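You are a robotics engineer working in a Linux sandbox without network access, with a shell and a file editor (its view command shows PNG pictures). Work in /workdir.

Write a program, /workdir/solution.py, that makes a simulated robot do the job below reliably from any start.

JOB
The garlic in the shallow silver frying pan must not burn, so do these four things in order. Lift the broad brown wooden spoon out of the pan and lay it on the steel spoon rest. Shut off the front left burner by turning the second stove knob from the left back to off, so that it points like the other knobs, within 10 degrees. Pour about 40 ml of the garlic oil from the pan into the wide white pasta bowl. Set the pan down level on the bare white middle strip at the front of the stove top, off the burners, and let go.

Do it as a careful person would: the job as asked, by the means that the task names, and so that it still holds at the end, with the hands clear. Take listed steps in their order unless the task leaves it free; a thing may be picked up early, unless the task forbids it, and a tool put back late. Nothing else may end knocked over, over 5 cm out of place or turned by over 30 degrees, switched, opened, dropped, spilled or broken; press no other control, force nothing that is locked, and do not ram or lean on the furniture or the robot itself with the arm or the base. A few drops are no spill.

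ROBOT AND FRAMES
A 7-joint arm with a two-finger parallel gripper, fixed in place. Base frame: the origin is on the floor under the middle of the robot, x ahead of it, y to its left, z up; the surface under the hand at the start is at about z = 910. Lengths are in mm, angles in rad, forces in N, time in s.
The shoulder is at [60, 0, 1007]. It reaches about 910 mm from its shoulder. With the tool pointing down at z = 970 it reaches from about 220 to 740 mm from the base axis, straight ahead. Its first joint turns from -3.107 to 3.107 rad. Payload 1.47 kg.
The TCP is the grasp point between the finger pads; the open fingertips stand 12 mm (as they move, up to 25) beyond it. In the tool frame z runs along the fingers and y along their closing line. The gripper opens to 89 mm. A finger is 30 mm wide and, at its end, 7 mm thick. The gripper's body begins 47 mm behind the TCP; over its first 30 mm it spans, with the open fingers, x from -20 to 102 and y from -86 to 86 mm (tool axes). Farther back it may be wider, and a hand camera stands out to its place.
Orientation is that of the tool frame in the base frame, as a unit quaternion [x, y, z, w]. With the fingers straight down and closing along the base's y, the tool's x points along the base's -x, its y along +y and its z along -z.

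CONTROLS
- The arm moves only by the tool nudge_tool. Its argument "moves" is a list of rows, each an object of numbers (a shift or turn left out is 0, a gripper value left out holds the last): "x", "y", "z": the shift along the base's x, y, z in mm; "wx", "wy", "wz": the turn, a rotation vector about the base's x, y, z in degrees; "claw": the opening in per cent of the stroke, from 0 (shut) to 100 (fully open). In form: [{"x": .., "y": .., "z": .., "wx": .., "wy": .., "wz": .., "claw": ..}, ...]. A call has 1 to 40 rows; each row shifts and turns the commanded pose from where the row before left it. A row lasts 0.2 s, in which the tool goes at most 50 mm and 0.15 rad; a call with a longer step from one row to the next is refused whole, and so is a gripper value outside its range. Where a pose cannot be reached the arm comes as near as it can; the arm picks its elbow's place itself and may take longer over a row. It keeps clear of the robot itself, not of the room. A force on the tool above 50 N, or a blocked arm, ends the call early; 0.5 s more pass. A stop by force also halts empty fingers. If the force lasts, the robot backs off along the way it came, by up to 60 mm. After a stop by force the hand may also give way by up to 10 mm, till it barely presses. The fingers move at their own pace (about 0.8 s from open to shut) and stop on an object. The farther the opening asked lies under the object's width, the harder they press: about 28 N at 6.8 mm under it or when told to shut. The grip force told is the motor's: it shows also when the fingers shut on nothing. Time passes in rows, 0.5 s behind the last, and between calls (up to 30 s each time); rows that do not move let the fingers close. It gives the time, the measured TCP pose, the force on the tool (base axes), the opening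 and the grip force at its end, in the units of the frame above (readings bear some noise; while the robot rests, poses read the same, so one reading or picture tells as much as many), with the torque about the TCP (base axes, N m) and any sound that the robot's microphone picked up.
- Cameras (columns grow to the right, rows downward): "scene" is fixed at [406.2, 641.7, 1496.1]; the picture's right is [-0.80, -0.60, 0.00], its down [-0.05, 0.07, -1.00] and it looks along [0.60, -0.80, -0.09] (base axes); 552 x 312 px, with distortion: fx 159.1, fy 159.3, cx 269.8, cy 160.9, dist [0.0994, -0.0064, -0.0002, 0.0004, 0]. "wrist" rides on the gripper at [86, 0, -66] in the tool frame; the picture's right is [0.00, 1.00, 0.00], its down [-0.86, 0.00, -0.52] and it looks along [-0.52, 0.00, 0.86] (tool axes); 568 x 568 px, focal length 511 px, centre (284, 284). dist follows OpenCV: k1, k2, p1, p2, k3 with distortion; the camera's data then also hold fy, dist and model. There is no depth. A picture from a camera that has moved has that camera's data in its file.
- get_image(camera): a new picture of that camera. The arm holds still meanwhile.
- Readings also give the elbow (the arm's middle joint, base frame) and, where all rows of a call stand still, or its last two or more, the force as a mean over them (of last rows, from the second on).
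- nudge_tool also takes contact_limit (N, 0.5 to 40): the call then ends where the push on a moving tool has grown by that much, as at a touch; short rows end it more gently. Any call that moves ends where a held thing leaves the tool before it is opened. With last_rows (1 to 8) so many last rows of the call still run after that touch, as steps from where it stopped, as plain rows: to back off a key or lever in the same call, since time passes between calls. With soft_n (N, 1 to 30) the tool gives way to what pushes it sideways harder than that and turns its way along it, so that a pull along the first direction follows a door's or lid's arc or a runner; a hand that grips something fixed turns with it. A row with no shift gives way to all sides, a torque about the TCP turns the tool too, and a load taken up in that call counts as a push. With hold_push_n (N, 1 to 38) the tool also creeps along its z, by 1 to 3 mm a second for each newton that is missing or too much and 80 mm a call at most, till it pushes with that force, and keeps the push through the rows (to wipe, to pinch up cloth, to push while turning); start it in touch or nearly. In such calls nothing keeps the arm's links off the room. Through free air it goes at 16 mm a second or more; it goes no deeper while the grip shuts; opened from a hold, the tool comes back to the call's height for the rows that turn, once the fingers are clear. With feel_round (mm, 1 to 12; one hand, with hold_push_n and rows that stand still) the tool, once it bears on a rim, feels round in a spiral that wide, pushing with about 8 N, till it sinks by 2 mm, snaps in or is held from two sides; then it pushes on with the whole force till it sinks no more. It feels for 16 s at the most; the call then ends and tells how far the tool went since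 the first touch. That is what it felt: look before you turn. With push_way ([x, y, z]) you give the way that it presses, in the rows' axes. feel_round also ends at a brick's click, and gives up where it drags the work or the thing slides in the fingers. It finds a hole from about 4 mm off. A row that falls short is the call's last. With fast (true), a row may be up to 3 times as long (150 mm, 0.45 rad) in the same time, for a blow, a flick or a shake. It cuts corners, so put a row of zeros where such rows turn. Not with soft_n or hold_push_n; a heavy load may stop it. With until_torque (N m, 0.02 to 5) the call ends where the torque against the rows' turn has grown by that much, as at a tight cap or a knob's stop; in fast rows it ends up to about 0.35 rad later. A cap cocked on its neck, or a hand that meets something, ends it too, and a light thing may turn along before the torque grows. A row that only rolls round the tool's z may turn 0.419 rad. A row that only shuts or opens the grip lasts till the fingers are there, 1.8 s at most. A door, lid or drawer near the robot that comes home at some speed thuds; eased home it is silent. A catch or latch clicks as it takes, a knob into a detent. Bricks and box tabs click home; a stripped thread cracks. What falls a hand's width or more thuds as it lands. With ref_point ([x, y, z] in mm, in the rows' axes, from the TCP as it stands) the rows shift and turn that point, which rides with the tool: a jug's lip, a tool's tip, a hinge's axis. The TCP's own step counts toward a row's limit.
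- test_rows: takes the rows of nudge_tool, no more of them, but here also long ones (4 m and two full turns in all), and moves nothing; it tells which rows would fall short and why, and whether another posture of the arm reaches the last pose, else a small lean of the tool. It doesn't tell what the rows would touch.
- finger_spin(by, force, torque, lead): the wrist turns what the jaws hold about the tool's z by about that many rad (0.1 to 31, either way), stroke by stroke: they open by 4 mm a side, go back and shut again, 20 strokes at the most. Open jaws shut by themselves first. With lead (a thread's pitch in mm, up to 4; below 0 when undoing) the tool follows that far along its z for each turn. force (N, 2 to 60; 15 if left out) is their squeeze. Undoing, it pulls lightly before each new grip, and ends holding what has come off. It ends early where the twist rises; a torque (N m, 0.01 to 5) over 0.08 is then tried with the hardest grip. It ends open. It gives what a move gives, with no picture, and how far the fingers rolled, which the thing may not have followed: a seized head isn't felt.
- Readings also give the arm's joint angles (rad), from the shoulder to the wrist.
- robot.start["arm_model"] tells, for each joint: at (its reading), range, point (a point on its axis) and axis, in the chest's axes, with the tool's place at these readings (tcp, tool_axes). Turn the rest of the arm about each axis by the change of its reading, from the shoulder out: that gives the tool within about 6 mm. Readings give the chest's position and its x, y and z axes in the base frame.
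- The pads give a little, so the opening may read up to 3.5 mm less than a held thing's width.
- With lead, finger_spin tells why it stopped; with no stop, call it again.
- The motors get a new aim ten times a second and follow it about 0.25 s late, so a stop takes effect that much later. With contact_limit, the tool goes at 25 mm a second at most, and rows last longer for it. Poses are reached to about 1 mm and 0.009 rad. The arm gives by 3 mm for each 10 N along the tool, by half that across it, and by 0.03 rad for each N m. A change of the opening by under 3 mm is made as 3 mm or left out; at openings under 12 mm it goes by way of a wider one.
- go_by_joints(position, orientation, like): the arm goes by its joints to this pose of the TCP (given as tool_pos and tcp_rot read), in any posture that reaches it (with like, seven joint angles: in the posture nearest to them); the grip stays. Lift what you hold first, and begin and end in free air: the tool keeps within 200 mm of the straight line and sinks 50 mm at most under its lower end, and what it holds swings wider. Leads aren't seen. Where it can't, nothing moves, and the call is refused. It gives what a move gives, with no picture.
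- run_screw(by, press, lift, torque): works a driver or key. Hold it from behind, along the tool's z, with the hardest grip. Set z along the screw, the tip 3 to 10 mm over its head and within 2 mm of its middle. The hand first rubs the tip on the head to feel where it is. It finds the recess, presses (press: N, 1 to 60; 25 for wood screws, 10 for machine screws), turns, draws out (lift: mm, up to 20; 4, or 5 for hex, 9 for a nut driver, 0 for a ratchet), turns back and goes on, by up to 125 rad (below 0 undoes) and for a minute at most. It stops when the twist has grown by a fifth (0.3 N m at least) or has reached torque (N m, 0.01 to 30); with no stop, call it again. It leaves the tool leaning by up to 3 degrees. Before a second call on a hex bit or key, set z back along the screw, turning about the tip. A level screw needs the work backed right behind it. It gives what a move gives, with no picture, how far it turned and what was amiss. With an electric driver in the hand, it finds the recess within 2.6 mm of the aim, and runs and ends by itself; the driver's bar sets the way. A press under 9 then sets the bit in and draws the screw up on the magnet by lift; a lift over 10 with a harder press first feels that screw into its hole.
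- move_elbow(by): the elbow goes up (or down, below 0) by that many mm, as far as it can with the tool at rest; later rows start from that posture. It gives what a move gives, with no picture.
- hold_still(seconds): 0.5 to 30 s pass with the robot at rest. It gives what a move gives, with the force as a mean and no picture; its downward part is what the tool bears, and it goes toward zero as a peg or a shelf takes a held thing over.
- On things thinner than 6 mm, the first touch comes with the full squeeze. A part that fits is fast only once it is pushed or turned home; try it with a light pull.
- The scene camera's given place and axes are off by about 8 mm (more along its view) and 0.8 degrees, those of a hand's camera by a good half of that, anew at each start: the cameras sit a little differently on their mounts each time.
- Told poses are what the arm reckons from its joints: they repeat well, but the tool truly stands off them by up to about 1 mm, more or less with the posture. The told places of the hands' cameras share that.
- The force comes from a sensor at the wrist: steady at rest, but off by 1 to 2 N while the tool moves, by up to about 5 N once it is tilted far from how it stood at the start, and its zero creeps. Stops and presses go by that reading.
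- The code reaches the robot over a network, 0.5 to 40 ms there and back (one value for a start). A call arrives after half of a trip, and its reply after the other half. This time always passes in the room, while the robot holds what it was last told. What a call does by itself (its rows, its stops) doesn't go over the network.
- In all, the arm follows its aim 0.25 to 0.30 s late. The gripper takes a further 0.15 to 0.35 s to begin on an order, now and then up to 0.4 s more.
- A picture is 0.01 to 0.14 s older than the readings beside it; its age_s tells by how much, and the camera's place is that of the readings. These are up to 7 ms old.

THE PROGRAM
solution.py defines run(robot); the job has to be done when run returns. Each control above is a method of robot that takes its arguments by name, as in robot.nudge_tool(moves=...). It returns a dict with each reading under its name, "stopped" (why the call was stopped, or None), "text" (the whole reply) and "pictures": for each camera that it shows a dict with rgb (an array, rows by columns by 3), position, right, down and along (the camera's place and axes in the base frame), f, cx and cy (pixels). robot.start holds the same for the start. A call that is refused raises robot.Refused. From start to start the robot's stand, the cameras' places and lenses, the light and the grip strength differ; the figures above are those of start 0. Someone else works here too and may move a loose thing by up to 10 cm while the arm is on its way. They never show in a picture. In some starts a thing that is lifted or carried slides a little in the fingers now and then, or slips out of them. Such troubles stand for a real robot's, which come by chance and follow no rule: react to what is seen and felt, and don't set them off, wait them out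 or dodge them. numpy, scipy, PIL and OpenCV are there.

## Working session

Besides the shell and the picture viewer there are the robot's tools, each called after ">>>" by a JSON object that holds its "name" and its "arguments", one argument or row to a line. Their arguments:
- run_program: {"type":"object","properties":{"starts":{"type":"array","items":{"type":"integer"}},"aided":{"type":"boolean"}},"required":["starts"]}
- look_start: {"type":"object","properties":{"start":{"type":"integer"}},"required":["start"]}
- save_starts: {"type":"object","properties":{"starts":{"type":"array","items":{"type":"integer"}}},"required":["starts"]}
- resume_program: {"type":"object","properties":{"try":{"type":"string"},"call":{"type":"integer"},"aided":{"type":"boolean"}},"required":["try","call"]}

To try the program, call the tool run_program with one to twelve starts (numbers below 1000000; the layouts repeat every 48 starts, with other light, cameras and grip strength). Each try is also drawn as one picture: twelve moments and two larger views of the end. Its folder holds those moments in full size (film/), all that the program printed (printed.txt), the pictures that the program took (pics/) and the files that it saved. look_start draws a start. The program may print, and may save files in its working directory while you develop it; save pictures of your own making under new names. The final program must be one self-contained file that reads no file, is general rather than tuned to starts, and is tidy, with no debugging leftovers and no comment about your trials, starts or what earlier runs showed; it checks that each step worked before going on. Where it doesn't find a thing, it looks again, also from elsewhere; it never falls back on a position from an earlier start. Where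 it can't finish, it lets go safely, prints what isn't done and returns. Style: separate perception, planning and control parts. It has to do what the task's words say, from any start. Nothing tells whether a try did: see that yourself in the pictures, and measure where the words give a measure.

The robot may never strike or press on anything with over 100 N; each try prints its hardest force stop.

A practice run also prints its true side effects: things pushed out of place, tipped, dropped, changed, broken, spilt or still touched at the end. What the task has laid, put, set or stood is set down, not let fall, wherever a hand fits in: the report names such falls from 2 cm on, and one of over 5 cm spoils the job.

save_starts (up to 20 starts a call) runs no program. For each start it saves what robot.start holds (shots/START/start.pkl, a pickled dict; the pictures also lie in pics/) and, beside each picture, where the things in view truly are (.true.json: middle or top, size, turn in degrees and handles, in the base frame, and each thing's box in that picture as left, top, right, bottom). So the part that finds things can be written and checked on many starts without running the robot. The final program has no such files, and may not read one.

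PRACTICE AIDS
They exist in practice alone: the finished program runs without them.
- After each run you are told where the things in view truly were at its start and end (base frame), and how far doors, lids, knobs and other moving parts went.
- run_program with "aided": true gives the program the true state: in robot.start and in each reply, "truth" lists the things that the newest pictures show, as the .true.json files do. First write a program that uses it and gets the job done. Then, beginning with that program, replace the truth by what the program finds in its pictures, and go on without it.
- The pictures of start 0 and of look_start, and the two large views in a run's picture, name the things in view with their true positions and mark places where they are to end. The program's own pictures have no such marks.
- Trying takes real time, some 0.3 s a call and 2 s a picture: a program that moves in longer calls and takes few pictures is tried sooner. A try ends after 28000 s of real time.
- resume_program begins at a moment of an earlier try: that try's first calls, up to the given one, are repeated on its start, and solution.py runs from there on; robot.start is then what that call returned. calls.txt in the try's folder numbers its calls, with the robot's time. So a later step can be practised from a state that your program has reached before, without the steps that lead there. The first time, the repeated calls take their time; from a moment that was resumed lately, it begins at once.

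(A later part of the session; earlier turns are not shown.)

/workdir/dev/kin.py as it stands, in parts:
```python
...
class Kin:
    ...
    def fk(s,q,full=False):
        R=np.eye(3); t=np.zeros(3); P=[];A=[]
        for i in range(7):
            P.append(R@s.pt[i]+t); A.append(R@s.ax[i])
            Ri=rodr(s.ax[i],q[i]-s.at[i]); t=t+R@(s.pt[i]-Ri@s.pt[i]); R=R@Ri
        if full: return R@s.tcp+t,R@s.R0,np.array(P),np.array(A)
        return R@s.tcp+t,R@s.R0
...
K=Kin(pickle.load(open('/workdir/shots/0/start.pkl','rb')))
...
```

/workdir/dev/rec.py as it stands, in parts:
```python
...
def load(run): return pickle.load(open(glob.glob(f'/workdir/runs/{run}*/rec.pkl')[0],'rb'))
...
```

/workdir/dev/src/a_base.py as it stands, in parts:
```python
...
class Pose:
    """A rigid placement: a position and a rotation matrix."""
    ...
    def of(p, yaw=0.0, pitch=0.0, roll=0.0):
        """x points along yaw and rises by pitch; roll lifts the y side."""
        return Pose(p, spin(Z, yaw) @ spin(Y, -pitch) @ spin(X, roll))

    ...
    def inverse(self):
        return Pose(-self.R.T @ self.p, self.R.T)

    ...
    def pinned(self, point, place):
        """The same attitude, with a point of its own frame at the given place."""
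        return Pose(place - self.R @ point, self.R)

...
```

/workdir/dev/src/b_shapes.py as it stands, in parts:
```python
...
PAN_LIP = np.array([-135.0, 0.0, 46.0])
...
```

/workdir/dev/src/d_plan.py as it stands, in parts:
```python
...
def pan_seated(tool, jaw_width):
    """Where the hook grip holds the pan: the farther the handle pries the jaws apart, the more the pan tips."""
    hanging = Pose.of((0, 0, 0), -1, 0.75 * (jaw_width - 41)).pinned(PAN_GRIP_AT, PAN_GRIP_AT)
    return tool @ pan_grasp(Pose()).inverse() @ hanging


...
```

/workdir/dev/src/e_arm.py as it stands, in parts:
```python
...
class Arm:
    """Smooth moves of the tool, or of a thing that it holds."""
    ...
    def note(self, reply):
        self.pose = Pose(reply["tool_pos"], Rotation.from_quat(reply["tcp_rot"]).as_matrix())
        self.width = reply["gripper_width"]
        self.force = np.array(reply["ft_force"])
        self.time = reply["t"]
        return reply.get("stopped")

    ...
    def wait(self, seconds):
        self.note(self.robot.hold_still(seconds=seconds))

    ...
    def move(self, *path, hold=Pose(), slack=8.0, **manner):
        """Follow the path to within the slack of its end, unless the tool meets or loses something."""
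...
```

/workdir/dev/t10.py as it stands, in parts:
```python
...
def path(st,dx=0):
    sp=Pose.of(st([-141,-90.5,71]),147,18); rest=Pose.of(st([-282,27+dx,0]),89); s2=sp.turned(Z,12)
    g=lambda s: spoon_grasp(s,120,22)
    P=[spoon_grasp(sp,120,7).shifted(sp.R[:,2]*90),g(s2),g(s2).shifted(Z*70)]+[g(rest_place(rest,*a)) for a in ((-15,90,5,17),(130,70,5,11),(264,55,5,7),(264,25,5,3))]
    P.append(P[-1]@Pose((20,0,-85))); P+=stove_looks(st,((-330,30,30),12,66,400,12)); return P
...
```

```bash
cd /workdir/dev; cat > t54.py <<'E'
import sys,pickle,glob,os,numpy as np
from kin import K
np.set_printoptions(precision=1,suppress=True,linewidth=200)
LAY=[(281,-435),(281,-535),(331,-435),(381,-485),(331,-485)]
for d in sorted(glob.glob('/workdir/runs/'+sys.argv[1]+'*')):
    C=pickle.load(open(d+'/calls.pkl','rb')); n=int(d.split('start')[1]); o=np.array(LAY[n%48%5])
    print(os.path.basename(d))
    for a,b in zip(C,C[1:]):
        if b[8]:
            qa,qb=np.array(a[7]),np.array(b[7]); lo=9999; hi=0; tl=9999
            for s in np.linspace(0,1,41):
                p,R,P,A=K.fk(qa+s*(qb-qa),True)
                cam=p+R@[100,0,-66]
                pts=np.vstack([P[3:],p,cam,p+R@[0,86,-60],p+R@[0,-86,-60]])
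                over=pts[:,1]<o[1]+128+160
                if over.any(): lo=min(lo,pts[over,2].min())
                hood=pts[:,1]<o[1]+128-114+60
                if hood.any(): hi=max(hi,pts[hood,2].max())
            print('  t %.0f-%.0f'%(a[0],b[0]),qa,'->',qb,'lo %.0f hi %.0f'%(lo,hi),'z %.0f %.0f'%(a[1][2],b[1][2]))
E
python3 t54.py 051
```

```text
051_start105
  t 0-3 [-1.  -0.3 -0.   1.4 -0.   2.1  2.1] -> [-1.4 -0.4 -0.1  1.7  0.1  1.1 -0.1] lo 1289 hi 1435 z 1290 1319
  t 3-5 [-1.4 -0.4 -0.1  1.7  0.1  1.1 -0.1] -> [-1.1 -0.5  0.   1.8  0.1  1.1 -0.2] lo 1319 hi 1436 z 1319 1319
  t 22-24 [-0.9 -0.  -0.6  1.6  0.9  1.4 -1.1] -> [ 0.2 -0.3 -1.   1.7 -0.   1.  -0.4] lo 1218 hi 1348 z 1224 1231
  t 52-55 [-0.7 -0.3 -0.4  2.1 -0.7  0.4  0.7] -> [ 0.4 -0.3 -0.2  1.9 -1.1  1.4  0.2] lo 1176 hi 1321 z 1200 1224
  t 79-82 [ 0.4  0.  -0.3  1.9 -1.5  1.6  1.9] -> [-0.1 -0.3 -0.6  1.7 -0.7  1.2 -0. ] lo 1195 hi 1337 z 1224 1246
  t 86-87 [ 0.  -0.2 -0.3  1.8 -1.   1.1  0.6] -> [-0.2 -0.3  0.1  2.2 -1.4  1.6  0.7] lo 1145 hi 0 z 1210 1224
051_start106
  t 0-3 [-1.2 -0.2  0.   1.5  0.   1.9  2. ] -> [-1.4 -0.4 -0.2  1.7 -0.   1.1 -0.1] lo 1229 hi 1435 z 1229 1320
  t 3-5 [-1.4 -0.4 -0.2  1.7 -0.   1.1 -0.1] -> [-1.2 -0.5  0.   1.8  0.1  1.1 -0.2] lo 1319 hi 1437 z 1320 1319
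  t 20-22 [-0.7 -0.3 -0.8  1.8  0.7  1.4 -1.1] -> [ 0.1 -0.6 -0.8  1.9 -0.3  1.  -0.2] lo 1204 hi 1348 z 1224 1231
  t 49-53 [ 1.7  0.5 -2.9  2.3 -0.   0.4  0.1] -> [ 0.8 -0.4 -0.3  2.  -1.2  1.7  0.3] lo 958 hi 1319 z 1200 1224
  t 74-76 [ 0.8 -0.2 -0.5  2.1 -1.5  1.8  2. ] -> [-0.2 -0.6 -0.4  1.9 -0.7  1.3  0. ] lo 1177 hi 1338 z 1224 1246
  t 80-82 [-0.2 -0.4 -0.1  2.  -0.9  1.2  0.7] -> [-0.2 -0.5  0.2  2.3 -1.4  1.7  0.7] lo 1146 hi 0 z 1210 1223
051_start109
  t 0-4 [-0.7 -0.4 -0.1  1.4 -0.   2.1  2.3] -> [-1.5 -0.4 -0.   1.7  0.1  1.1 -0.2] lo 1291 hi 1434 z 1294 1319
  t 4-6 [-1.5 -0.4 -0.   1.7  0.1  1.1 -0.2] -> [-0.9 -0.5 -0.   1.8  0.1  1.1 -0.1] lo 1319 hi 1435 z 1319 1319
  t 22-24 [-1.   0.  -0.4  1.6  1.   1.3 -1. ] -> [ 0.3 -0.1 -1.2  1.6  0.1  1.  -0.4] lo 1218 hi 1347 z 1224 1230
  t 40-43 [ 0.  -0.6 -0.8  1.8 -0.1  1.1 -0.5] -> [-1.4 -0.2  0.3  2.  -0.4  0.5  0.5] lo 1224 hi 1404 z 1236 1224
  t 59-62 [-1.2  0.  -0.2  1.6  0.9  1.3 -1.1] -> [ 0.8 -0.3 -1.6  1.5 -0.   1.1 -0.6] lo 1224 hi 1397 z 1224 1231
  t 88-91 [-0.7 -0.2 -0.4  2.  -0.7  0.5  0.8] -> [ 0.7 -0.1 -0.5  1.8 -1.1  1.4  0.2] lo 1177 hi 1321 z 1201 1224
  t 112-115 [ 0.7  0.2 -0.8  1.7 -1.4  1.5  1.9] -> [-0.  -0.2 -0.7  1.6 -0.6  1.2 -0. ] lo 1191 hi 1338 z 1224 1246
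  t 118-121 [ 0.2  0.  -0.5  1.7 -0.9  1.1  0.6] -> [-0.2 -0.1  0.1  2.  -1.5  1.7  0.7] lo 1141 hi 0 z 1210 1224
051_start110
  t 0-4 [-0.7 -0.3  0.2  1.5  0.1  2.   2.7] -> [-1.5 -0.4 -0.   1.7  0.1  1.1 -0.2] lo 1265 hi 1433 z 1259 1319
  t 4-5 [-1.5 -0.4 -0.   1.7  0.1  1.1 -0.2] -> [-1.  -0.5 -0.   1.8  0.1  1.1 -0.1] lo 1318 hi 1434 z 1319 1319
  t 20-22 [-0.8 -0.  -0.8  1.6  0.9  1.5 -1.1] -> [-1.7 -0.3 -0.2  1.6  0.   1.1 -0.1] lo 1223 hi 1436 z 1224 1320
  t 38-40 [-1.1 -0.  -0.4  1.6  0.9  1.4 -1.1] -> [ 0.1 -0.3 -1.   1.7 -0.   0.9 -0.4] lo 1221 hi 1349 z 1224 1231
  t 67-69 [-0.7 -0.3 -0.4  2.1 -0.7  0.4  0.7] -> [ 0.4 -0.3 -0.2  1.9 -1.1  1.4  0.2] lo 1175 hi 1320 z 1200 1224
  t 81-82 [ 0.4  0.  -0.3  1.9 -1.5  1.6  0.4] -> [ 0.5 -0.3 -0.2  1.9 -1.1  1.4  0.2] lo 1219 hi 0 z 1224 1224
  t 103-106 [ 0.4  0.  -0.3  1.9 -1.5  1.6  1.9] -> [-0.1 -0.3 -0.6  1.7 -0.6  1.2 -0. ] lo 1194 hi 1338 z 1224 1246
  t 110-112 [ 0.  -0.1 -0.3  1.8 -1.   1.1  0.6] -> [-0.2 -0.3  0.1  2.2 -1.4  1.6  0.7] lo 1144 hi 0 z 1210 1224
051_start111
  t 0-2 [-1.8 -0.3  0.   1.6  0.   1.9  1.4] -> [-1.4 -0.4 -0.2  1.7 -0.   1.1 -0.1] lo 1242 hi 1435 z 1242 1319
  t 2-4 [-1.4 -0.4 -0.2  1.7 -0.   1.1 -0.1] -> [-1.2 -0.5 -0.   1.8  0.1  1.1 -0.2] lo 1319 hi 1436 z 1319 1319
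  t 20-23 [-0.7 -0.2 -0.8  1.7  0.8  1.5 -1.1] -> [ 0.1 -0.6 -0.8  1.9 -0.4  1.  -0.1] lo 1204 hi 1366 z 1224 1231
  t 50-56 [ 1.6  0.5 -2.9  2.3  0.   0.4  0.1] -> [ 0.8 -0.4 -0.3  2.  -1.2  1.7  0.3] lo 956 hi 1319 z 1200 1224
  t 78-81 [ 0.8 -0.2 -0.5  2.1 -1.5  1.8  2. ] -> [-0.2 -0.6 -0.4  1.9 -0.7  1.3 -0. ] lo 1178 hi 1338 z 1225 1246
  t 85-87 [-0.2 -0.4 -0.1  2.  -0.9  1.2  0.7] -> [-0.2 -0.5  0.2  2.3 -1.4  1.7  0.7] lo 1146 hi 0 z 1209 1224
```

```bash
cd /workdir/dev; cat > t55.py <<'E'
import sys,pickle,glob,os,numpy as np
from kin import K
np.set_printoptions(precision=2,suppress=True,linewidth=200)
d=glob.glob('/workdir/runs/'+sys.argv[1]+'*')[0]
C=pickle.load(open(d+'/calls.pkl','rb'))
for i,c in enumerate(C):
    if float(sys.argv[2])<c[0]<float(sys.argv[3]):
        p,R,P,A=K.fk(np.array(c[7]),True)
        print(i,'%.1f'%c[0],c[8],np.round(c[1]),np.array(c[7]),'elbow',np.round(P[3]),'wrist',np.round(P[5]))
E
python3 t55.py 051_start106 17 58; python3 t55.py 051_start105 17 58
```

```text
8 20.2 0 [ 209. -434. 1224.] [-0.7  -0.31 -0.8   1.82  0.73  1.39 -1.08] elbow [  -5.    6. 1297.] wrist [  13. -339. 1361.]
9 22.2 1 [ 321. -414. 1231.] [ 0.07 -0.63 -0.83  1.89 -0.35  1.03 -0.16] elbow [ -80.  -49. 1265.] wrist [ 149. -290. 1378.]
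10 23.7 0 [ 294. -397. 1129.] [-0.07 -0.79 -0.82  2.27 -0.46  0.82 -0.14] elbow [-124.  -25. 1239.] wrist [ 121. -273. 1276.]
11 25.2 0 [ 275. -386. 1057.] [-0.17 -0.84 -0.89  2.5  -0.54  0.64 -0.16] elbow [-140.   -7. 1227.] wrist [ 103. -259. 1201.]
12 26.8 0 [ 271. -384. 1043.] [-0.18 -0.84 -0.91  2.52 -0.55  0.63 -0.17] elbow [-141.   -5. 1226.] wrist [  99. -258. 1190.]
13 28.5 0 [ 259. -408. 1043.] [-0.01 -0.93 -1.08  2.38 -0.52  0.77 -0.46] elbow [-160.  -45. 1202.] wrist [  76. -305. 1195.]
14 30.0 0 [ 255. -406. 1029.] [-0.01 -0.94 -1.11  2.42 -0.54  0.74 -0.48] elbow [-164.  -44. 1198.] wrist [  72. -303. 1179.]
15 31.1 0 [ 255. -406. 1029.] [-0.01 -0.94 -1.11  2.42 -0.54  0.74 -0.48] elbow [-164.  -44. 1198.] wrist [  72. -303. 1179.]
16 33.1 0 [ 255. -406. 1099.] [-0.01 -0.93 -0.98  2.27 -0.45  0.91 -0.46] elbow [-159.  -42. 1205.] wrist [  71. -304. 1249.]
17 36.8 0 [ 215. -304. 1091.] [-0.34 -1.03 -0.34  2.62 -0.89  1.18  1.11] elbow [-159.   58. 1200.] wrist [ 132. -129. 1261.]
18 40.0 0 [ 234. -571. 1008.] [-0.2   0.09 -1.16  2.22 -0.96  0.06  1.11] elbow [  96.  -56. 1297.] wrist [ 150. -367. 1142.]
19 41.8 0 [ 235. -570.  965.] [-0.08  0.49 -1.43  2.25 -1.04 -0.32  1.42] elbow [ 201.  -63. 1262.] wrist [ 144. -372. 1104.]
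20 43.3 0 [ 234. -570.  956.] [-0.09  0.55 -1.42  2.25 -1.   -0.36  1.42] elbow [ 213.  -66. 1253.] wrist [ 144. -372. 1095.]
21 44.4 0 [ 235. -570.  956.] [-0.09  0.55 -1.42  2.26 -1.   -0.36  1.42] elbow [ 213.  -66. 1253.] wrist [ 144. -372. 1095.]
22 46.1 0 [ 231. -514. 1023.] [ 0.94  0.26 -2.32  2.41 -1.03 -0.04  1.24] elbow [ 115.   10. 1299.] wrist [ 142. -308. 1151.]
23 47.4 0 [ 231. -474. 1083.] [ 1.56  0.42 -2.82  2.5  -0.59  0.17  0.82] elbow [  77.   75. 1295.] wrist [ 159. -250. 1189.]
24 49.2 0 [ 219. -482. 1200.] [ 1.66  0.49 -2.93  2.3  -0.01  0.36  0.13] elbow [  62.   93. 1290.] wrist [ 159. -245. 1280.]
25 52.9 1 [ 476.  -61. 1224.] [ 0.85 -0.4  -0.35  2.   -1.15  1.69  0.32] elbow [  28.  -64. 1296.] wrist [ 330.  103. 1358.]
26 55.0 0 [476. -62. 995.] [ 0.81 -0.27 -0.46  2.46 -1.23  1.31  0.8 ] elbow [  55.  -40. 1302.] wrist [ 347.   91. 1159.]
27 57.0 0 [ 444. -181.  867.] [ 0.61  0.09 -0.6   2.77 -2.03  1.17  1.45] elbow [ 134.   15. 1295.] wrist [310.   1. 991.]
7 17.3 0 [ 263. -491. 1190.] [-0.93 -0.03 -0.59  1.72  0.94  1.37 -1.18] elbow [  57.  -45. 1301.] wrist [  72. -394. 1335.]
8 22.1 0 [ 264. -491. 1224.] [-0.94 -0.02 -0.6   1.62  0.94  1.44 -1.11] elbow [  59.  -49. 1301.] wrist [  70. -394. 1365.]
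9 24.1 1 [ 371. -464. 1231.] [ 0.16 -0.3  -1.04  1.7  -0.04  0.96 -0.36] elbow [   5.  -55. 1294.] wrist [ 209. -328. 1379.]
10 25.7 0 [ 343. -447. 1128.] [-0.01 -0.46 -0.93  2.1  -0.17  0.69 -0.33] elbow [ -43.  -41. 1283.] wrist [ 181. -311. 1277.]
11 27.3 0 [ 324. -435. 1056.] [-0.05 -0.51 -0.97  2.33 -0.2   0.51 -0.38] elbow [ -60.  -37. 1277.] wrist [ 163. -299. 1205.]
12 28.8 0 [ 321. -433. 1042.] [-0.07 -0.51 -0.98  2.37 -0.21  0.46 -0.38] elbow [ -60.  -36. 1277.] wrist [ 160. -295. 1191.]
13 30.6 0 [ 309. -458. 1043.] [ 0.17 -0.6  -1.24  2.22 -0.16  0.62 -0.7 ] elbow [ -80.  -75. 1259.] wrist [ 138. -344. 1199.]
14 32.2 0 [ 305. -457. 1028.] [ 0.17 -0.61 -1.26  2.25 -0.16  0.59 -0.72] elbow [ -83.  -76. 1256.] wrist [ 134. -342. 1184.]
15 33.3 0 [ 305. -456. 1028.] [ 0.18 -0.61 -1.26  2.25 -0.16  0.6  -0.72] elbow [ -83.  -77. 1257.] wrist [ 134. -343. 1185.]
16 35.3 0 [ 304. -456. 1098.] [ 0.12 -0.6  -1.13  2.1  -0.15  0.78 -0.67] elbow [ -81.  -65. 1261.] wrist [ 131. -344. 1254.]
17 38.7 0 [ 266. -354. 1091.] [-0.88 -0.67 -0.02  2.51 -0.54  0.78  0.89] elbow [ -30.  107. 1270.] wrist [ 191. -166. 1252.]
18 42.0 0 [ 285. -621. 1008.] [-1.12  0.23 -0.14  1.96 -0.94  0.2   1.12] elbow [ 105. -109. 1280.] wrist [ 201. -419. 1145.]
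19 43.9 0 [ 284. -619.  965.] [-0.96  0.32 -0.35  1.93 -1.52  0.09  1.72] elbow [ 124. -124. 1270.] wrist [ 194. -435. 1122.]
20 45.5 0 [ 284. -620.  956.] [-0.96  0.34 -0.36  1.92 -1.59  0.08  1.8 ] elbow [ 128. -128. 1267.] wrist [ 195. -439. 1118.]
21 46.9 0 [ 285. -619.  956.] [-0.95  0.34 -0.36  1.92 -1.59  0.08  1.8 ] elbow [ 128. -128. 1267.] wrist [ 195. -439. 1118.]
22 48.6 0 [ 280. -563. 1022.] [-0.92  0.04 -0.32  2.14 -1.31  0.2   1.48] elbow [  85.  -60. 1297.] wrist [ 189. -368. 1165.]
23 50.5 0 [ 280. -524. 1083.] [-0.86 -0.17 -0.29  2.22 -1.07  0.34  1.21] elbow [  49.  -11. 1304.] wrist [ 192. -318. 1210.]
24 52.1 0 [ 269. -531. 1200.] [-0.72 -0.28 -0.41  2.08 -0.67  0.44  0.67] elbow [  21.    7. 1302.] wrist [ 174. -309. 1293.]
25 55.0 1 [ 526. -112. 1224.] [ 0.41 -0.26 -0.19  1.92 -1.08  1.41  0.2 ] elbow [  39.  -20. 1303.] wrist [ 379.   57. 1352.]
```

```bash
cd /workdir; cat dev/build.py; grep -n "" runs/051_start105/calls.txt | sed -n '60,128p' | cut -c1-110; grep "oil_in\|next_tilt" runs/051_start105/log.txt runs/051_start106/log.txt runs/051_start111/log.txt
```

```text
import glob,sys
s=''.join(open(f).read().rstrip('\n')+'\n\n\n' for f in sorted(glob.glob('/workdir/dev/src/*.py'))).rstrip('\n')+'\n'
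for t in sys.argv[1:]: s+='\n\n'+open(f'/workdir/dev/tail_{t}.py').read()
open('/workdir/solution.py','w').write(s); compile(s,'s','exec'); print(len(s.splitlines()),'lines')
60:60 89.3 s nudge_tool
61:61 90.7 s nudge_tool
62:62 90.7 s get_image
63:63 92.9 s nudge_tool
64:64 92.9 s get_image
65:65 95.9 s nudge_tool
66:66 97.9 s nudge_tool
67:67 99.6 s nudge_tool
68:68 102.0 s nudge_tool
69:69 102.0 s get_image
70:70 105.8 s nudge_tool
71:71 105.8 s get_image
72:72 109.8 s nudge_tool
73:73 109.9 s get_image
74:74 117.5 s nudge_tool
75:75 117.5 s get_image
76:76 119.6 s nudge_tool
77:77 119.6 s get_image
78:78 122.0 s nudge_tool
79:79 122.0 s get_image
80:80 123.8 s nudge_tool
81:81 124.8 s hold_still
82:82 125.8 s hold_still
83:83 126.9 s hold_still
84:84 127.9 s hold_still
85:85 128.9 s hold_still
86:86 128.9 s get_image
87:87 131.0 s nudge_tool
88:88 131.0 s get_image
89:89 136.6 s nudge_tool
90:90 136.6 s get_image
91:91 139.5 s nudge_tool
92:92 139.5 s get_image
93:93 146.8 s nudge_tool
94:94 146.8 s get_image
95:95 149.6 s nudge_tool
96:96 149.7 s get_image
97:97 151.7 s nudge_tool
98:98 151.7 s get_image
99:99 153.1 s nudge_tool
100:100 154.1 s hold_still
101:101 155.2 s hold_still
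102:102 156.2 s hold_still
103:103 157.2 s hold_still
104:104 158.2 s hold_still
105:105 158.3 s get_image
106:106 160.7 s nudge_tool
107:107 160.7 s get_image
108:108 166.5 s nudge_tool
109:109 166.5 s get_image
110:110 169.5 s nudge_tool
111:111 169.5 s get_image
112:112 172.6 s nudge_tool
113:113 172.6 s get_image
114:114 176.0 s nudge_tool
115:115 176.1 s get_image
116:116 177.9 s nudge_tool
117:117 177.9 s get_image
118:118 179.3 s nudge_tool
119:119 180.6 s nudge_tool
120:120 181.9 s nudge_tool
121:121 183.1 s nudge_tool
122:122 185.8 s nudge_tool
123:123 188.2 s nudge_tool
124:124 190.4 s nudge_tool
125:125 193.7 s nudge_tool
126:126 193.7 s get_image
127:127 195.5 s nudge_tool
128:128 195.6 s get_image
runs/051_start105/log.txt:109.8 oil_in_bowl 0.0 []
runs/051_start105/log.txt:109.8 next_tilt 36.8 []
runs/051_start105/log.txt:139.5 oil_in_bowl 21.6 []
runs/051_start105/log.txt:139.5 next_tilt 39.9 [np.float64(36.591212111091934), np.float64(21.61999999999975)]
runs/051_start105/log.txt:169.5 oil_in_bowl 46.0 []
runs/051_start106/log.txt:103.0 oil_in_bowl 0.0 []
runs/051_start106/log.txt:103.0 next_tilt 36.8 []
runs/051_start106/log.txt:131.6 oil_in_bowl 25.3 []
runs/051_start106/log.txt:131.6 next_tilt 39.4 [np.float64(36.76305958496569), np.float64(25.299999999999738)]
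runs/051_start106/log.txt:160.0 oil_in_bowl 42.3 []
runs/051_start111/log.txt:108.8 oil_in_bowl 0.0 []
runs/051_start111/log.txt:108.8 next_tilt 36.8 []
runs/051_start111/log.txt:138.1 oil_in_bowl 29.0 []
runs/051_start111/log.txt:138.1 next_tilt 38.9 [np.float64(36.882552906156555), np.float64(28.979999999999723)]
runs/051_start111/log.txt:167.4 oil_in_bowl 41.4 []
```

```bash
cd /workdir/dev; cat > tail_dump.py <<'E'
def run(robot):
    arm=Arm(robot); r=robot.hold_still(seconds=0.5); arm.note(r)
    pan=pan_seated(arm.pose,arm.width); held=arm.pose.inverse()@pan
    print(pan.p,pan.yaw,pan.pitch,arm.width)
    lip=pan.p*[1,1,0]+[-50,-60,1010]
    def P(t,h=0): return Pose.of((0,0,0),102,t).pinned(PAN_LIP,lip+Z*h)
    arm.move(Pose.of(pan.p+Z*40,110),P(18,30),P(26),hold=held,speed=70,turn_rate=12,ramp=0.7)
    arm.move(P(40),P(62),hold=held,speed=30,turn_rate=4)
    arm.wait(12); print(arm.width,(arm.pose@held).pitch)
    arm.move(P(26),hold=held,speed=30,turn_rate=10)
E
python3 build.py dump; grep -n "" ../runs/051_start106/calls.txt | grep -E " (103\.|160\.)"
```

```text
1366 lines
72:72 103.0 s nudge_tool
73:73 103.0 s get_image
110:110 160.0 s nudge_tool
111:111 160.0 s get_image
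```

>>> {"name": "resume_program", "arguments": {
  "try": "051_start105",
  "call": 73,
  "aided": true
}}

```text
start 105: the program ran to its end; ended at 150 s after 6 calls; force stops 0; side effects: spilled 67 ml or g; frying pan is still touched; something was spilt; picture: runs/052_start105/film.png
truly, at the start (base frame, mm): wooden spoon middle [419.0, -502.0, 985.0], turned 147.0 degrees; spoon rest middle [302.0, -761.0, 930.0], turned -91.0 degrees; front left burner knob middle [535.0, -353.0, 838.0], turned to 90.0 degrees (shut 0.0, open 165.0); frying pan middle [458.0, -479.0, 978.0], turned 152.0 degrees; pasta bowl middle [112.0, -519.0, 956.0], turned 180.0 degrees; stove middle strip top [331.0, -485.0, 914.0], turned 180.0 degrees
truly, at the end (base frame, mm): wooden spoon middle [289.0, -753.0, 944.0], turned 94.0 degrees; spoon rest middle [302.0, -761.0, 930.0], turned -91.0 degrees; front left burner knob middle [535.0, -353.0, 838.0], turned to -0.0 degrees (shut 0.0, open 165.0); frying pan middle [303.0, -398.0, 1127.0], turned 101.0 degrees; pasta bowl middle [112.0, -519.0, 956.0], turned 180.0 degrees; stove middle strip top [331.0, -485.0, 914.0], turned 180.0 degrees; oven knob middle [333.0, -353.0, 838.0], turned to 0.0 degrees (shut 0.0, open 265.0); front right burner knob middle [131.0, -353.0, 838.0], turned to 0.0 degrees (shut 0.0, open 165.0); burner grate middle [112.0, -522.0, 922.0], turned -180.0 degrees; back right burner knob middle [31.0, -353.0, 838.0], turned to 0.0 degrees (shut 0.0, open 165.0); burner grate middle [550.0, -522.0, 922.0], turned 180.0 degrees
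truly, parts that move: front left burner knob turns from 0 (shut) to 165 (open) degrees: 90 at the start, -0 to 91.4 on the way, -0 at the end; oven knob turns from 0 (shut) to 265 (open) degrees: 0 at the start, 0 to 0 on the way, 0 at the end; back left burner knob turns from 0 (shut) to 165 (open) degrees: 0 at the start, 0 to 0 on the way, 0 at the end; front right burner knob turns from 0 (shut) to 165 (open) degrees: 0 at the start, 0 to 0 on the way, 0 at the end; back right burner knob turns from 0 (shut) to 165 (open) degrees: 0 at the start, 0 to 0 on the way, 0 at the end; oven door turns from 0 (shut) to 88 (open) degrees: -0 at the start, -0 to -0 on the way, -0 at the end
[ 386.92112646 -509.78960067  982.1149882 ] 123.64438189407403 0.26066725383604644 55.4
35.6 62.04817670964022
```

>>> {"name": "resume_program", "arguments": {
  "try": "051_start105",
  "call": 111,
  "aided": true
}}

```text
start 105: the program ran to its end; ended at 209 s after 6 calls; force stops 0; side effects: spilled 36 ml or g; frying pan is still touched; something was spilt; picture: runs/053_start105/film.png
truly, at the start (base frame, mm): wooden spoon middle [419.0, -502.0, 985.0], turned 147.0 degrees; spoon rest middle [302.0, -761.0, 930.0], turned -91.0 degrees; front left burner knob middle [535.0, -353.0, 838.0], turned to 90.0 degrees (shut 0.0, open 165.0); frying pan middle [458.0, -479.0, 978.0], turned 152.0 degrees; pasta bowl middle [112.0, -519.0, 956.0], turned 180.0 degrees; stove middle strip top [331.0, -485.0, 914.0], turned 180.0 degrees
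truly, at the end (base frame, mm): wooden spoon middle [289.0, -753.0, 944.0], turned 94.0 degrees; spoon rest middle [302.0, -761.0, 930.0], turned -91.0 degrees; front left burner knob middle [535.0, -353.0, 838.0], turned to -0.0 degrees (shut 0.0, open 165.0); frying pan middle [295.0, -384.0, 1121.0], turned 102.0 degrees; pasta bowl middle [112.0, -519.0, 956.0], turned -180.0 degrees; stove middle strip top [331.0, -485.0, 914.0], turned 180.0 degrees; oven knob middle [333.0, -353.0, 838.0], turned to 0.0 degrees (shut 0.0, open 265.0); front right burner knob middle [131.0, -353.0, 838.0], turned to 0.0 degrees (shut 0.0, open 165.0); burner grate middle [112.0, -522.0, 922.0], turned 180.0 degrees; back right burner knob middle [31.0, -353.0, 838.0], turned to 0.0 degrees (shut 0.0, open 165.0)
truly, parts that move: front left burner knob turns from 0 (shut) to 165 (open) degrees: 90 at the start, -0 to 90 on the way, -0 at the end; oven knob turns from 0 (shut) to 265 (open) degrees: 0 at the start, 0 to 0 on the way, 0 at the end; front right burner knob turns from 0 (shut) to 165 (open) degrees: 0 at the start, 0 to 0 on the way, 0 at the end; back right burner knob turns from 0 (shut) to 165 (open) degrees: 0 at the start, 0 to 0 on the way, 0 at the end; back left burner knob turns from 0 (shut) to 165 (open) degrees: 0 at the start, 0 to 0 on the way, 0 at the end
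[ 379.68995201 -502.98248014 1000.33006501] 125.03920021350814 -3.4364118175277043 46.8
31.3 62.094327959418
```

View /workdir/runs/052_start105/film.png

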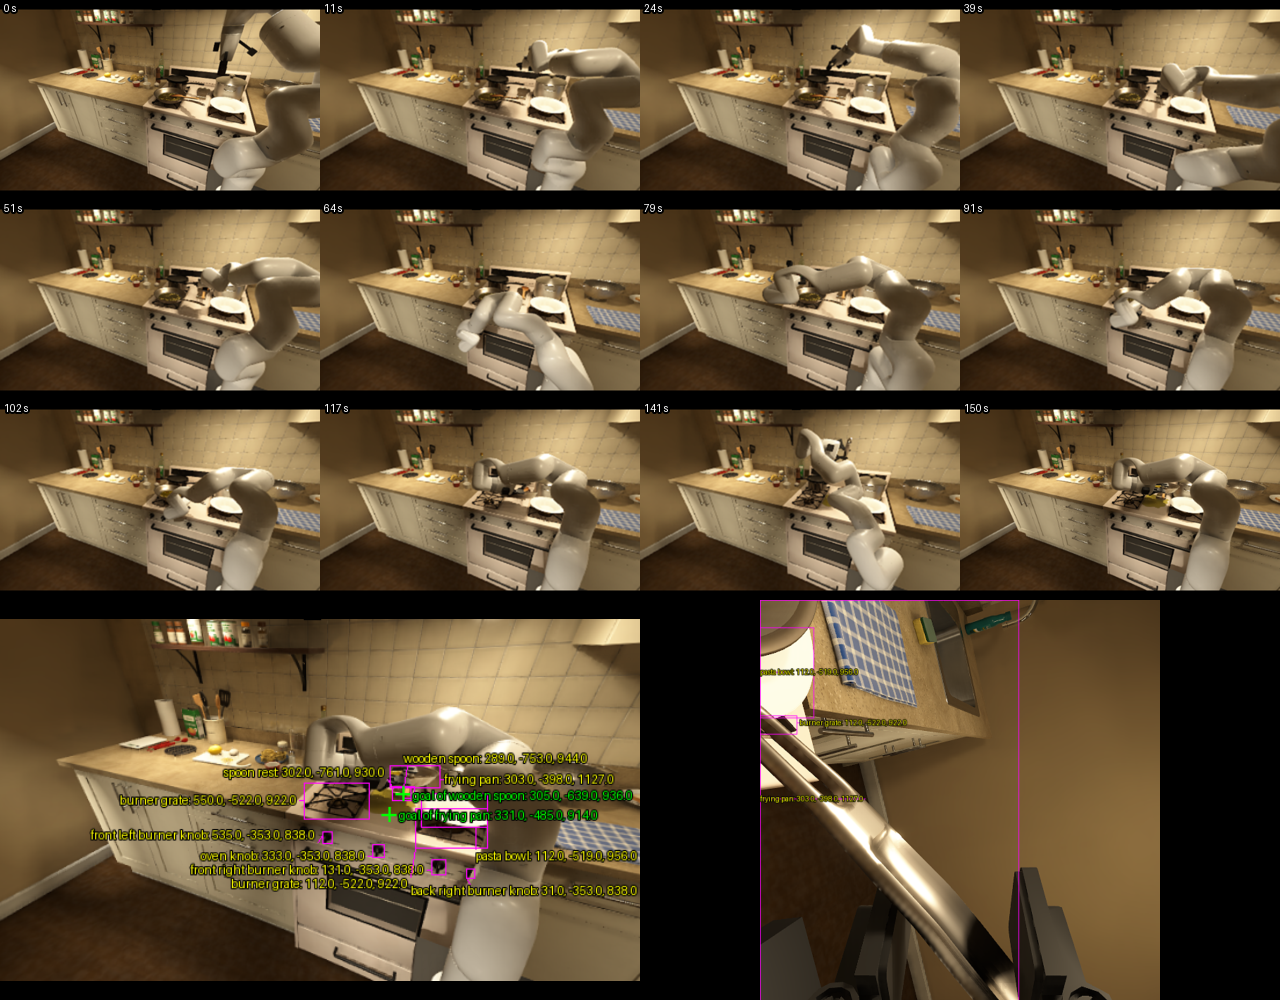

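View /workdir/runs/053_start105/film.png

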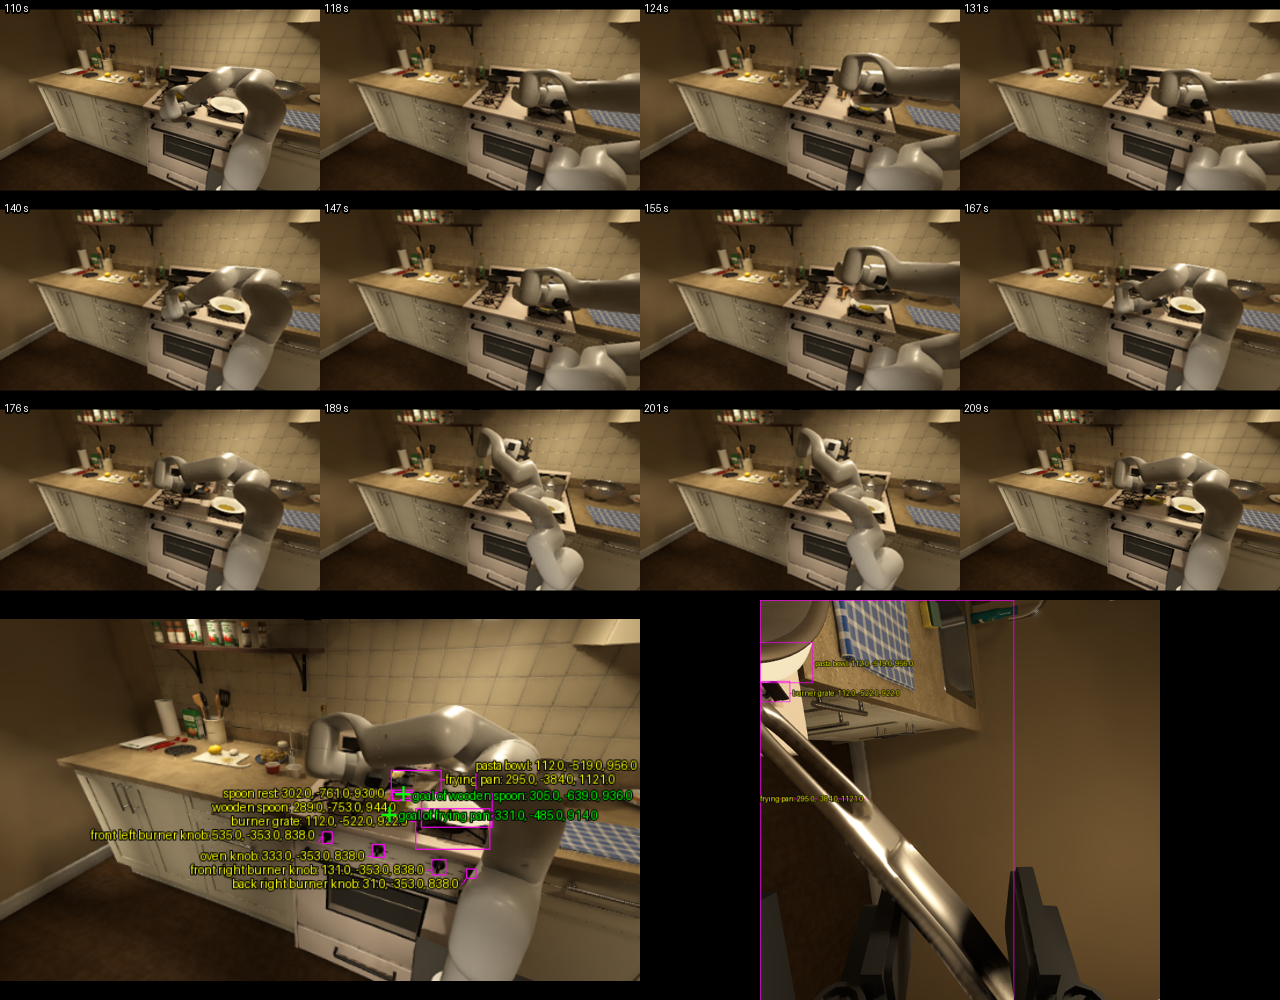

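```bash
cd /workdir/dev; grep "pan_in_hand" ../runs/051_start105/log.txt | cut -c1-150;  grep "pan_in_hand" ../runs/051_start111/log.txt | cut -c1-150; grep -n "" ../runs/051_start111/calls.txt | grep -E " (108\.|167\.)"
cat > tail_dump.py <<'E'
def run(robot):
    arm=Arm(robot); r=robot.hold_still(seconds=0.5); arm.note(r)
    pan=pan_seated(arm.pose,arm.width); held=arm.pose.inverse()@pan
    print(pan.p,pan.yaw,pan.pitch,arm.width)
    lip=pan.p*[1,1,0]+[-50,-60,1010]
    def P(t,h=0): return Pose.of((0,0,0),102,t).pinned(PAN_LIP,lip+Z*h)
    arm.move(Pose.of(pan.p+Z*40,110),P(18,30),P(26),hold=held,speed=70,turn_rate=12,ramp=0.7)
    arm.move(P(40),P(68),hold=held,speed=30,turn_rate=4)
    arm.wait(15); print(arm.width,(arm.pose@held).pitch)
    print([t for t in robot.get_image(camera='wrist')['truth'] if t['name']=='frying pan'])
    arm.move(P(26),hold=held,speed=30,turn_rate=10)
E
python3 build.py dump
```

```text
102.0 #22 pan_in_hand PAN_FROM_THE_SIDE 0.73/0.45 179 OK [ 544.7 -532.4  954.1] 150.4 -1.1 1.1 w 38.2 fz -9.6
105.8 #23 pan_in_hand PAN_FROM_THE_SIDE 0.60/0.45 157 OK [ 542.2 -502.8  961.4] 151.9 11.5 11.5 w 55.4 fz -9.7
109.8 #24 pan_in_hand PAN_FROM_THE_SIDE 0.68/0.45 153 OK [ 396.9 -511.   987.5] 124.4 -0.9 0.9 w 55.4 fz -10.9
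117.5 #25 pan_in_hand PAN_FROM_THE_SIDE 0.51/0.45 155 OK [  80.5 -379.5 1025.6] 102.1 26.9 26.9 w 54.7 fz -10.6
119.6 #26 pan_in_hand PAN_FROM_THE_SIDE 0.64/0.45 156 OK [  82.1 -383.5 1033.3] 101.8 31.7 31.7 w 54.7 fz -10.6
122.0 #27 pan_in_hand PAN_FROM_THE_SIDE 0.69/0.45 152 OK [  82.7 -391.5 1044.5] 101.4 33.3 33.3 w 51.5 fz -10.8
128.9 #28 pan_in_hand PAN_FROM_THE_SIDE 0.63/0.45 152 OK [  83.  -387.6 1045.8] 101.6 36.6 36.6 w 50.8 fz -10.6
131.0 #29 pan_in_hand PAN_FROM_THE_SIDE 0.70/0.45 154 OK [  84.8 -379.3 1028.4] 102.5 26.1 26.1 w 50.8 fz -10.5
136.6 #30 pan_in_hand PAN_FROM_THE_SIDE 0.65/0.45 114 OK [ 357.7 -487.4 1022.4] 110.5 -1.2 1.3 w 51.1 fz -10.3
139.5 #31 pan_in_hand PAN_FROM_THE_SIDE 0.71/0.45 113 OK [ 394.9 -510.5  983.5] 124.8 0.3 0.5 w 51.1 fz -10.4
146.8 #32 pan_in_hand PAN_FROM_THE_SIDE 0.37/0.45 84 NO [  79.2 -385.1 1021.3] 100.0 26.6 26.6 w 51.5 fz -10.9
149.6 #33 pan_in_hand PAN_FROM_THE_SIDE 0.39/0.45 85 NO [  89.3 -386.7 1033.8] 102.6 35.4 35.4 w 51.1 fz -10.4
151.7 #34 pan_in_hand PAN_FROM_THE_SIDE 0.35/0.45 89 NO [  87.3 -388.3 1041.4] 102.2 39.4 39.4 w 51.1 fz -10.4
158.2 #35 pan_in_hand PAN_FROM_THE_SIDE 0.46/0.45 83 OK [  88.4 -386.7 1046.6] 102.5 40.9 40.9 w 51.1 fz -10.1
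160.7 #36 pan_in_hand PAN_FROM_THE_SIDE 0.40/0.45 93 NO [  81.3 -382.5 1027.5] 101.5 26.0 26.0 w 50.8 fz -10.1
166.5 #37 pan_in_hand PAN_FROM_THE_SIDE 0.38/0.45 96 NO [ 348.1 -483.  1013.1] 109.5 1.5 1.5 w 50.8 fz -10.1
169.5 #38 pan_in_hand PAN_FROM_THE_SIDE 0.45/0.45 97 NO [ 396.9 -510.4  985.5] 125.2 -0.0 0.3 w 50.8 fz -9.7
172.6 #39 pan_in_hand PAN_FROM_THE_SIDE 0.49/0.45 90 OK [ 388.6 -458.8  940.6] 121.9 -0.8 5.1 w 51.1 fz -9.5
176.0 #40 pan_in_hand PAN_FROM_THE_SIDE 0.54/0.45 90 OK [ 338.8 -464.8  924.7] 120.3 -2.4 4.3 w 51.1 fz -9.8
177.9 #41 pan_in_hand PAN_FROM_THE_SIDE 0.43/0.45 90 NO [ 331.5 -463.   920.1] 121.0 -0.1 0.3 w 51.1 fz -9.8
101.6 #22 pan_in_hand PAN_FROM_THE_SIDE 0.80/0.45 190 OK [ 495.6 -478.9  950.3] 151.2 -0.2 0.7 w 39.6 fz -8.7
104.8 #23 pan_in_hand PAN_FROM_THE_SIDE 0.79/0.45 189 OK [ 497.2 -467.4 1003.9] 151.3 -0.3 0.4 w 39.6 fz -9.0
108.8 #24 pan_in_hand PAN_FROM_THE_SIDE 0.82/0.45 191 OK [ 346.7 -461.7  988. ] 125.4 -0.7 0.8 w 39.6 fz -8.1
116.7 #25 pan_in_hand PAN_FROM_THE_SIDE 0.79/0.45 189 OK [  31.  -331.5 1025.9] 101.7 26.6 26.6 w 39.6 fz -8.9
118.8 #26 pan_in_hand PAN_FROM_THE_SIDE 0.79/0.45 190 OK [  31.3 -335.2 1032.7] 102.0 31.9 31.9 w 39.6 fz -8.8
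120.6 #27 pan_in_hand PAN_FROM_THE_SIDE 0.76/0.45 190 OK [  35.1 -338.6 1043.9] 102.4 34.5 34.5 w 39.6 fz -8.9
127.3 #28 pan_in_hand PAN_FROM_THE_SIDE 0.78/0.45 189 OK [  32.3 -338.6 1045.3] 102.1 36.9 36.9 w 39.6 fz -8.9
129.3 #29 pan_in_hand PAN_FROM_THE_SIDE 0.81/0.45 189 OK [  29.3 -330.7 1023.9] 101.4 27.1 27.1 w 39.6 fz -8.6
135.3 #30 pan_in_hand PAN_FROM_THE_SIDE 0.83/0.45 190 OK [ 298.7 -433.2 1019.5] 110.1 -0.2 0.2 w 40.0 fz -8.3
138.1 #31 pan_in_hand PAN_FROM_THE_SIDE 0.83/0.45 191 OK [ 344.3 -462.9  987. ] 124.9 -0.6 0.6 w 40.0 fz -8.5
145.3 #32 pan_in_hand PAN_FROM_THE_SIDE 0.79/0.45 190 OK [  32.4 -331.6 1029.5] 101.8 25.9 25.9 w 40.0 fz -8.6
147.9 #33 pan_in_hand PAN_FROM_THE_SIDE 0.74/0.45 189 OK [  34.6 -336.8 1038.8] 102.6 33.7 33.7 w 39.6 fz -8.6
149.8 #34 pan_in_hand PAN_FROM_THE_SIDE 0.82/0.45 190 OK [  29.4 -337.8 1043.7] 101.4 37.9 37.9 w 39.6 fz -8.5
156.5 #35 pan_in_hand PAN_FROM_THE_SIDE 0.79/0.45 189 OK [  35.8 -340.5 1051.9] 102.6 38.5 38.5 w 39.6 fz -8.6
158.7 #36 pan_in_hand PAN_FROM_THE_SIDE 0.81/0.45 189 OK [  28.8 -330.6 1023.7] 101.3 27.0 27.1 w 39.6 fz -8.6
164.6 #37 pan_in_hand PAN_FROM_THE_SIDE 0.85/0.45 190 OK [ 298.4 -434.5 1022.3] 109.6 -0.5 0.5 w 40.0 fz -8.4
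167.4 #38 pan_in_hand PAN_FROM_THE_SIDE 0.85/0.45 191 OK [ 345.  -462.1  985.8] 125.0 -0.5 0.5 w 40.0 fz -8.5
170.5 #39 pan_in_hand PAN_FROM_THE_SIDE 0.84/0.45 190 OK [ 335.8 -414.3  945.8] 121.2 -2.1 4.5 w 40.0 fz -8.3
174.0 #40 pan_in_hand PAN_FROM_THE_SIDE 0.84/0.45 189 OK [ 290.1 -416.1  926.2] 120.8 -2.5 4.3 w 40.0 fz -8.4
175.8 #41 pan_in_hand PAN_FROM_THE_SIDE 0.83/0.45 190 OK [ 279.6 -415.5  916.6] 120.9 0.5 0.6 w 40.0 fz -8.4
72:72 108.8 s nudge_tool
73:73 108.8 s get_image
110:110 167.4 s nudge_tool
111:111 167.4 s get_image
1367 lines
```

>>> {"name": "resume_program", "arguments": {
  "try": "051_start111",
  "call": 73,
  "aided": true
}}

```text
start 111: the program ran to its end; ended at 155 s after 8 calls; force stops 0; side effects: spilled 74 ml or g; frying pan is still touched; something was spilt; picture: runs/054_start111/film.png
truly, at the start (base frame, mm): wooden spoon middle [369.0, -452.0, 985.0], turned 147.0 degrees; spoon rest middle [252.0, -711.0, 930.0], turned -91.0 degrees; front left burner knob middle [485.0, -303.0, 838.0], turned to 90.0 degrees (shut 0.0, open 165.0); frying pan middle [408.0, -429.0, 978.0], turned 152.0 degrees; pasta bowl middle [62.0, -469.0, 956.0], turned 180.0 degrees; stove middle strip top [281.0, -435.0, 914.0], turned 180.0 degrees; burner grate middle [62.0, -473.0, 922.0], turned 180.0 degrees; back right burner knob middle [-19.0, -303.0, 838.0], turned to 0.0 degrees (shut 0.0, open 165.0); front right burner knob middle [81.0, -303.0, 838.0], turned to 0.0 degrees (shut 0.0, open 165.0); stock pot lid middle [62.0, -699.0, 1094.0], turned -90.0 degrees
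truly, at the end (base frame, mm): front left burner knob middle [485.0, -303.0, 838.0], turned to 0.0 degrees (shut 0.0, open 165.0); frying pan middle [254.0, -327.0, 1122.0], turned 101.0 degrees; pasta bowl middle [62.0, -469.0, 956.0], turned 180.0 degrees; stove middle strip top [281.0, -435.0, 914.0], turned 180.0 degrees; oven knob middle [283.0, -303.0, 838.0], turned to 0.0 degrees (shut 0.0, open 265.0); front right burner knob middle [81.0, -303.0, 838.0], turned to 0.0 degrees (shut 0.0, open 165.0); burner grate middle [62.0, -473.0, 922.0], turned 180.0 degrees; back right burner knob middle [-19.0, -303.0, 838.0], turned to 0.0 degrees (shut 0.0, open 165.0); burner grate middle [500.0, -473.0, 922.0], turned 180.0 degrees
truly, parts that move: front left burner knob turns from 0 (shut) to 165 (open) degrees: 90 at the start, -0 to 92.9 on the way, 0 at the end; back right burner knob turns from 0 (shut) to 165 (open) degrees: 0 at the start, 0 to 0 on the way, 0 at the end; front right burner knob turns from 0 (shut) to 165 (open) degrees: 0 at the start, 0 to 0 on the way, 0 at the end; oven knob turns from 0 (shut) to 265 (open) degrees: 0 at the start, 0 to 0 on the way, 0 at the end; back left burner knob turns from 0 (shut) to 165 (open) degrees: 0 at the start, 0 to 0 on the way, 0 at the end; oven door turns from 0 (shut) to 88 (open) degrees: -0 at the start, -0 to -0 on the way, -0 at the end
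[ 347.42345105 -462.1817706   987.81568241] 125.15352111852427 -0.8524097234355678 39.6
27.6 67.92591888816484
[{'name': 'frying pan', 'centre': [280.0, -459.0, 1231.0], 'size': [468.0, 265.0, 88.0], 'yaw': 97.0, 'tilt': 55, 'foot_top_z': [1013.0, 1448.0], 'handles': [[272.0, -399.0, 1370.0]]}]
```

>>> {"name": "resume_program", "arguments": {
  "try": "051_start111",
  "call": 111,
  "aided": true
}}

```text
start 111: the program ran to its end; ended at 214 s after 8 calls; force stops 0; side effects: spilled 36 ml or g; frying pan is still touched; something was spilt; picture: runs/055_start111/film.png
truly, at the start (base frame, mm): wooden spoon middle [369.0, -452.0, 985.0], turned 147.0 degrees; spoon rest middle [252.0, -711.0, 930.0], turned -91.0 degrees; front left burner knob middle [485.0, -303.0, 838.0], turned to 90.0 degrees (shut 0.0, open 165.0); frying pan middle [408.0, -429.0, 978.0], turned 152.0 degrees; pasta bowl middle [62.0, -469.0, 956.0], turned 180.0 degrees; stove middle strip top [281.0, -435.0, 914.0], turned 180.0 degrees; burner grate middle [62.0, -473.0, 922.0], turned 180.0 degrees; back right burner knob middle [-19.0, -303.0, 838.0], turned to 0.0 degrees (shut 0.0, open 165.0); front right burner knob middle [81.0, -303.0, 838.0], turned to 0.0 degrees (shut 0.0, open 165.0); stock pot lid middle [62.0, -699.0, 1094.0], turned -90.0 degrees
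truly, at the end (base frame, mm): front left burner knob middle [485.0, -303.0, 838.0], turned to 0.0 degrees (shut 0.0, open 165.0); frying pan middle [252.0, -327.0, 1121.0], turned 100.0 degrees; pasta bowl middle [62.0, -469.0, 956.0], turned 180.0 degrees; stove middle strip top [281.0, -435.0, 914.0], turned 180.0 degrees; oven knob middle [283.0, -303.0, 838.0], turned to 0.0 degrees (shut 0.0, open 265.0); front right burner knob middle [81.0, -303.0, 838.0], turned to 0.0 degrees (shut 0.0, open 165.0); burner grate middle [62.0, -473.0, 922.0], turned 180.0 degrees; back right burner knob middle [-19.0, -303.0, 838.0], turned to 0.0 degrees (shut 0.0, open 165.0); burner grate middle [500.0, -473.0, 922.0], turned 180.0 degrees
truly, parts that move: front left burner knob turns from 0 (shut) to 165 (open) degrees: 90 at the start, 0 to 90 on the way, 0 at the end; back right burner knob turns from 0 (shut) to 165 (open) degrees: 0 at the start, 0 to 0 on the way, 0 at the end; front right burner knob turns from 0 (shut) to 165 (open) degrees: 0 at the start, 0 to 0 on the way, 0 at the end; back left burner knob turns from 0 (shut) to 165 (open) degrees: 0 at the start, 0 to 0 on the way, 0 at the end; oven knob turns from 0 (shut) to 265 (open) degrees: 0 at the start, 0 to 0 on the way, 0 at the end
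[ 345.16088498 -462.21232179  986.22342682] 124.9419657291675 -0.7099291182136073 40.0
26.9 67.74247555454606
[{'name': 'frying pan', 'centre': [279.0, -462.0, 1232.0], 'size': [468.0, 265.0, 88.0], 'yaw': 97.0, 'tilt': 54, 'foot_top_z': [1016.0, 1448.0], 'handles': [[271.0, -399.0, 1369.0]]}]
```

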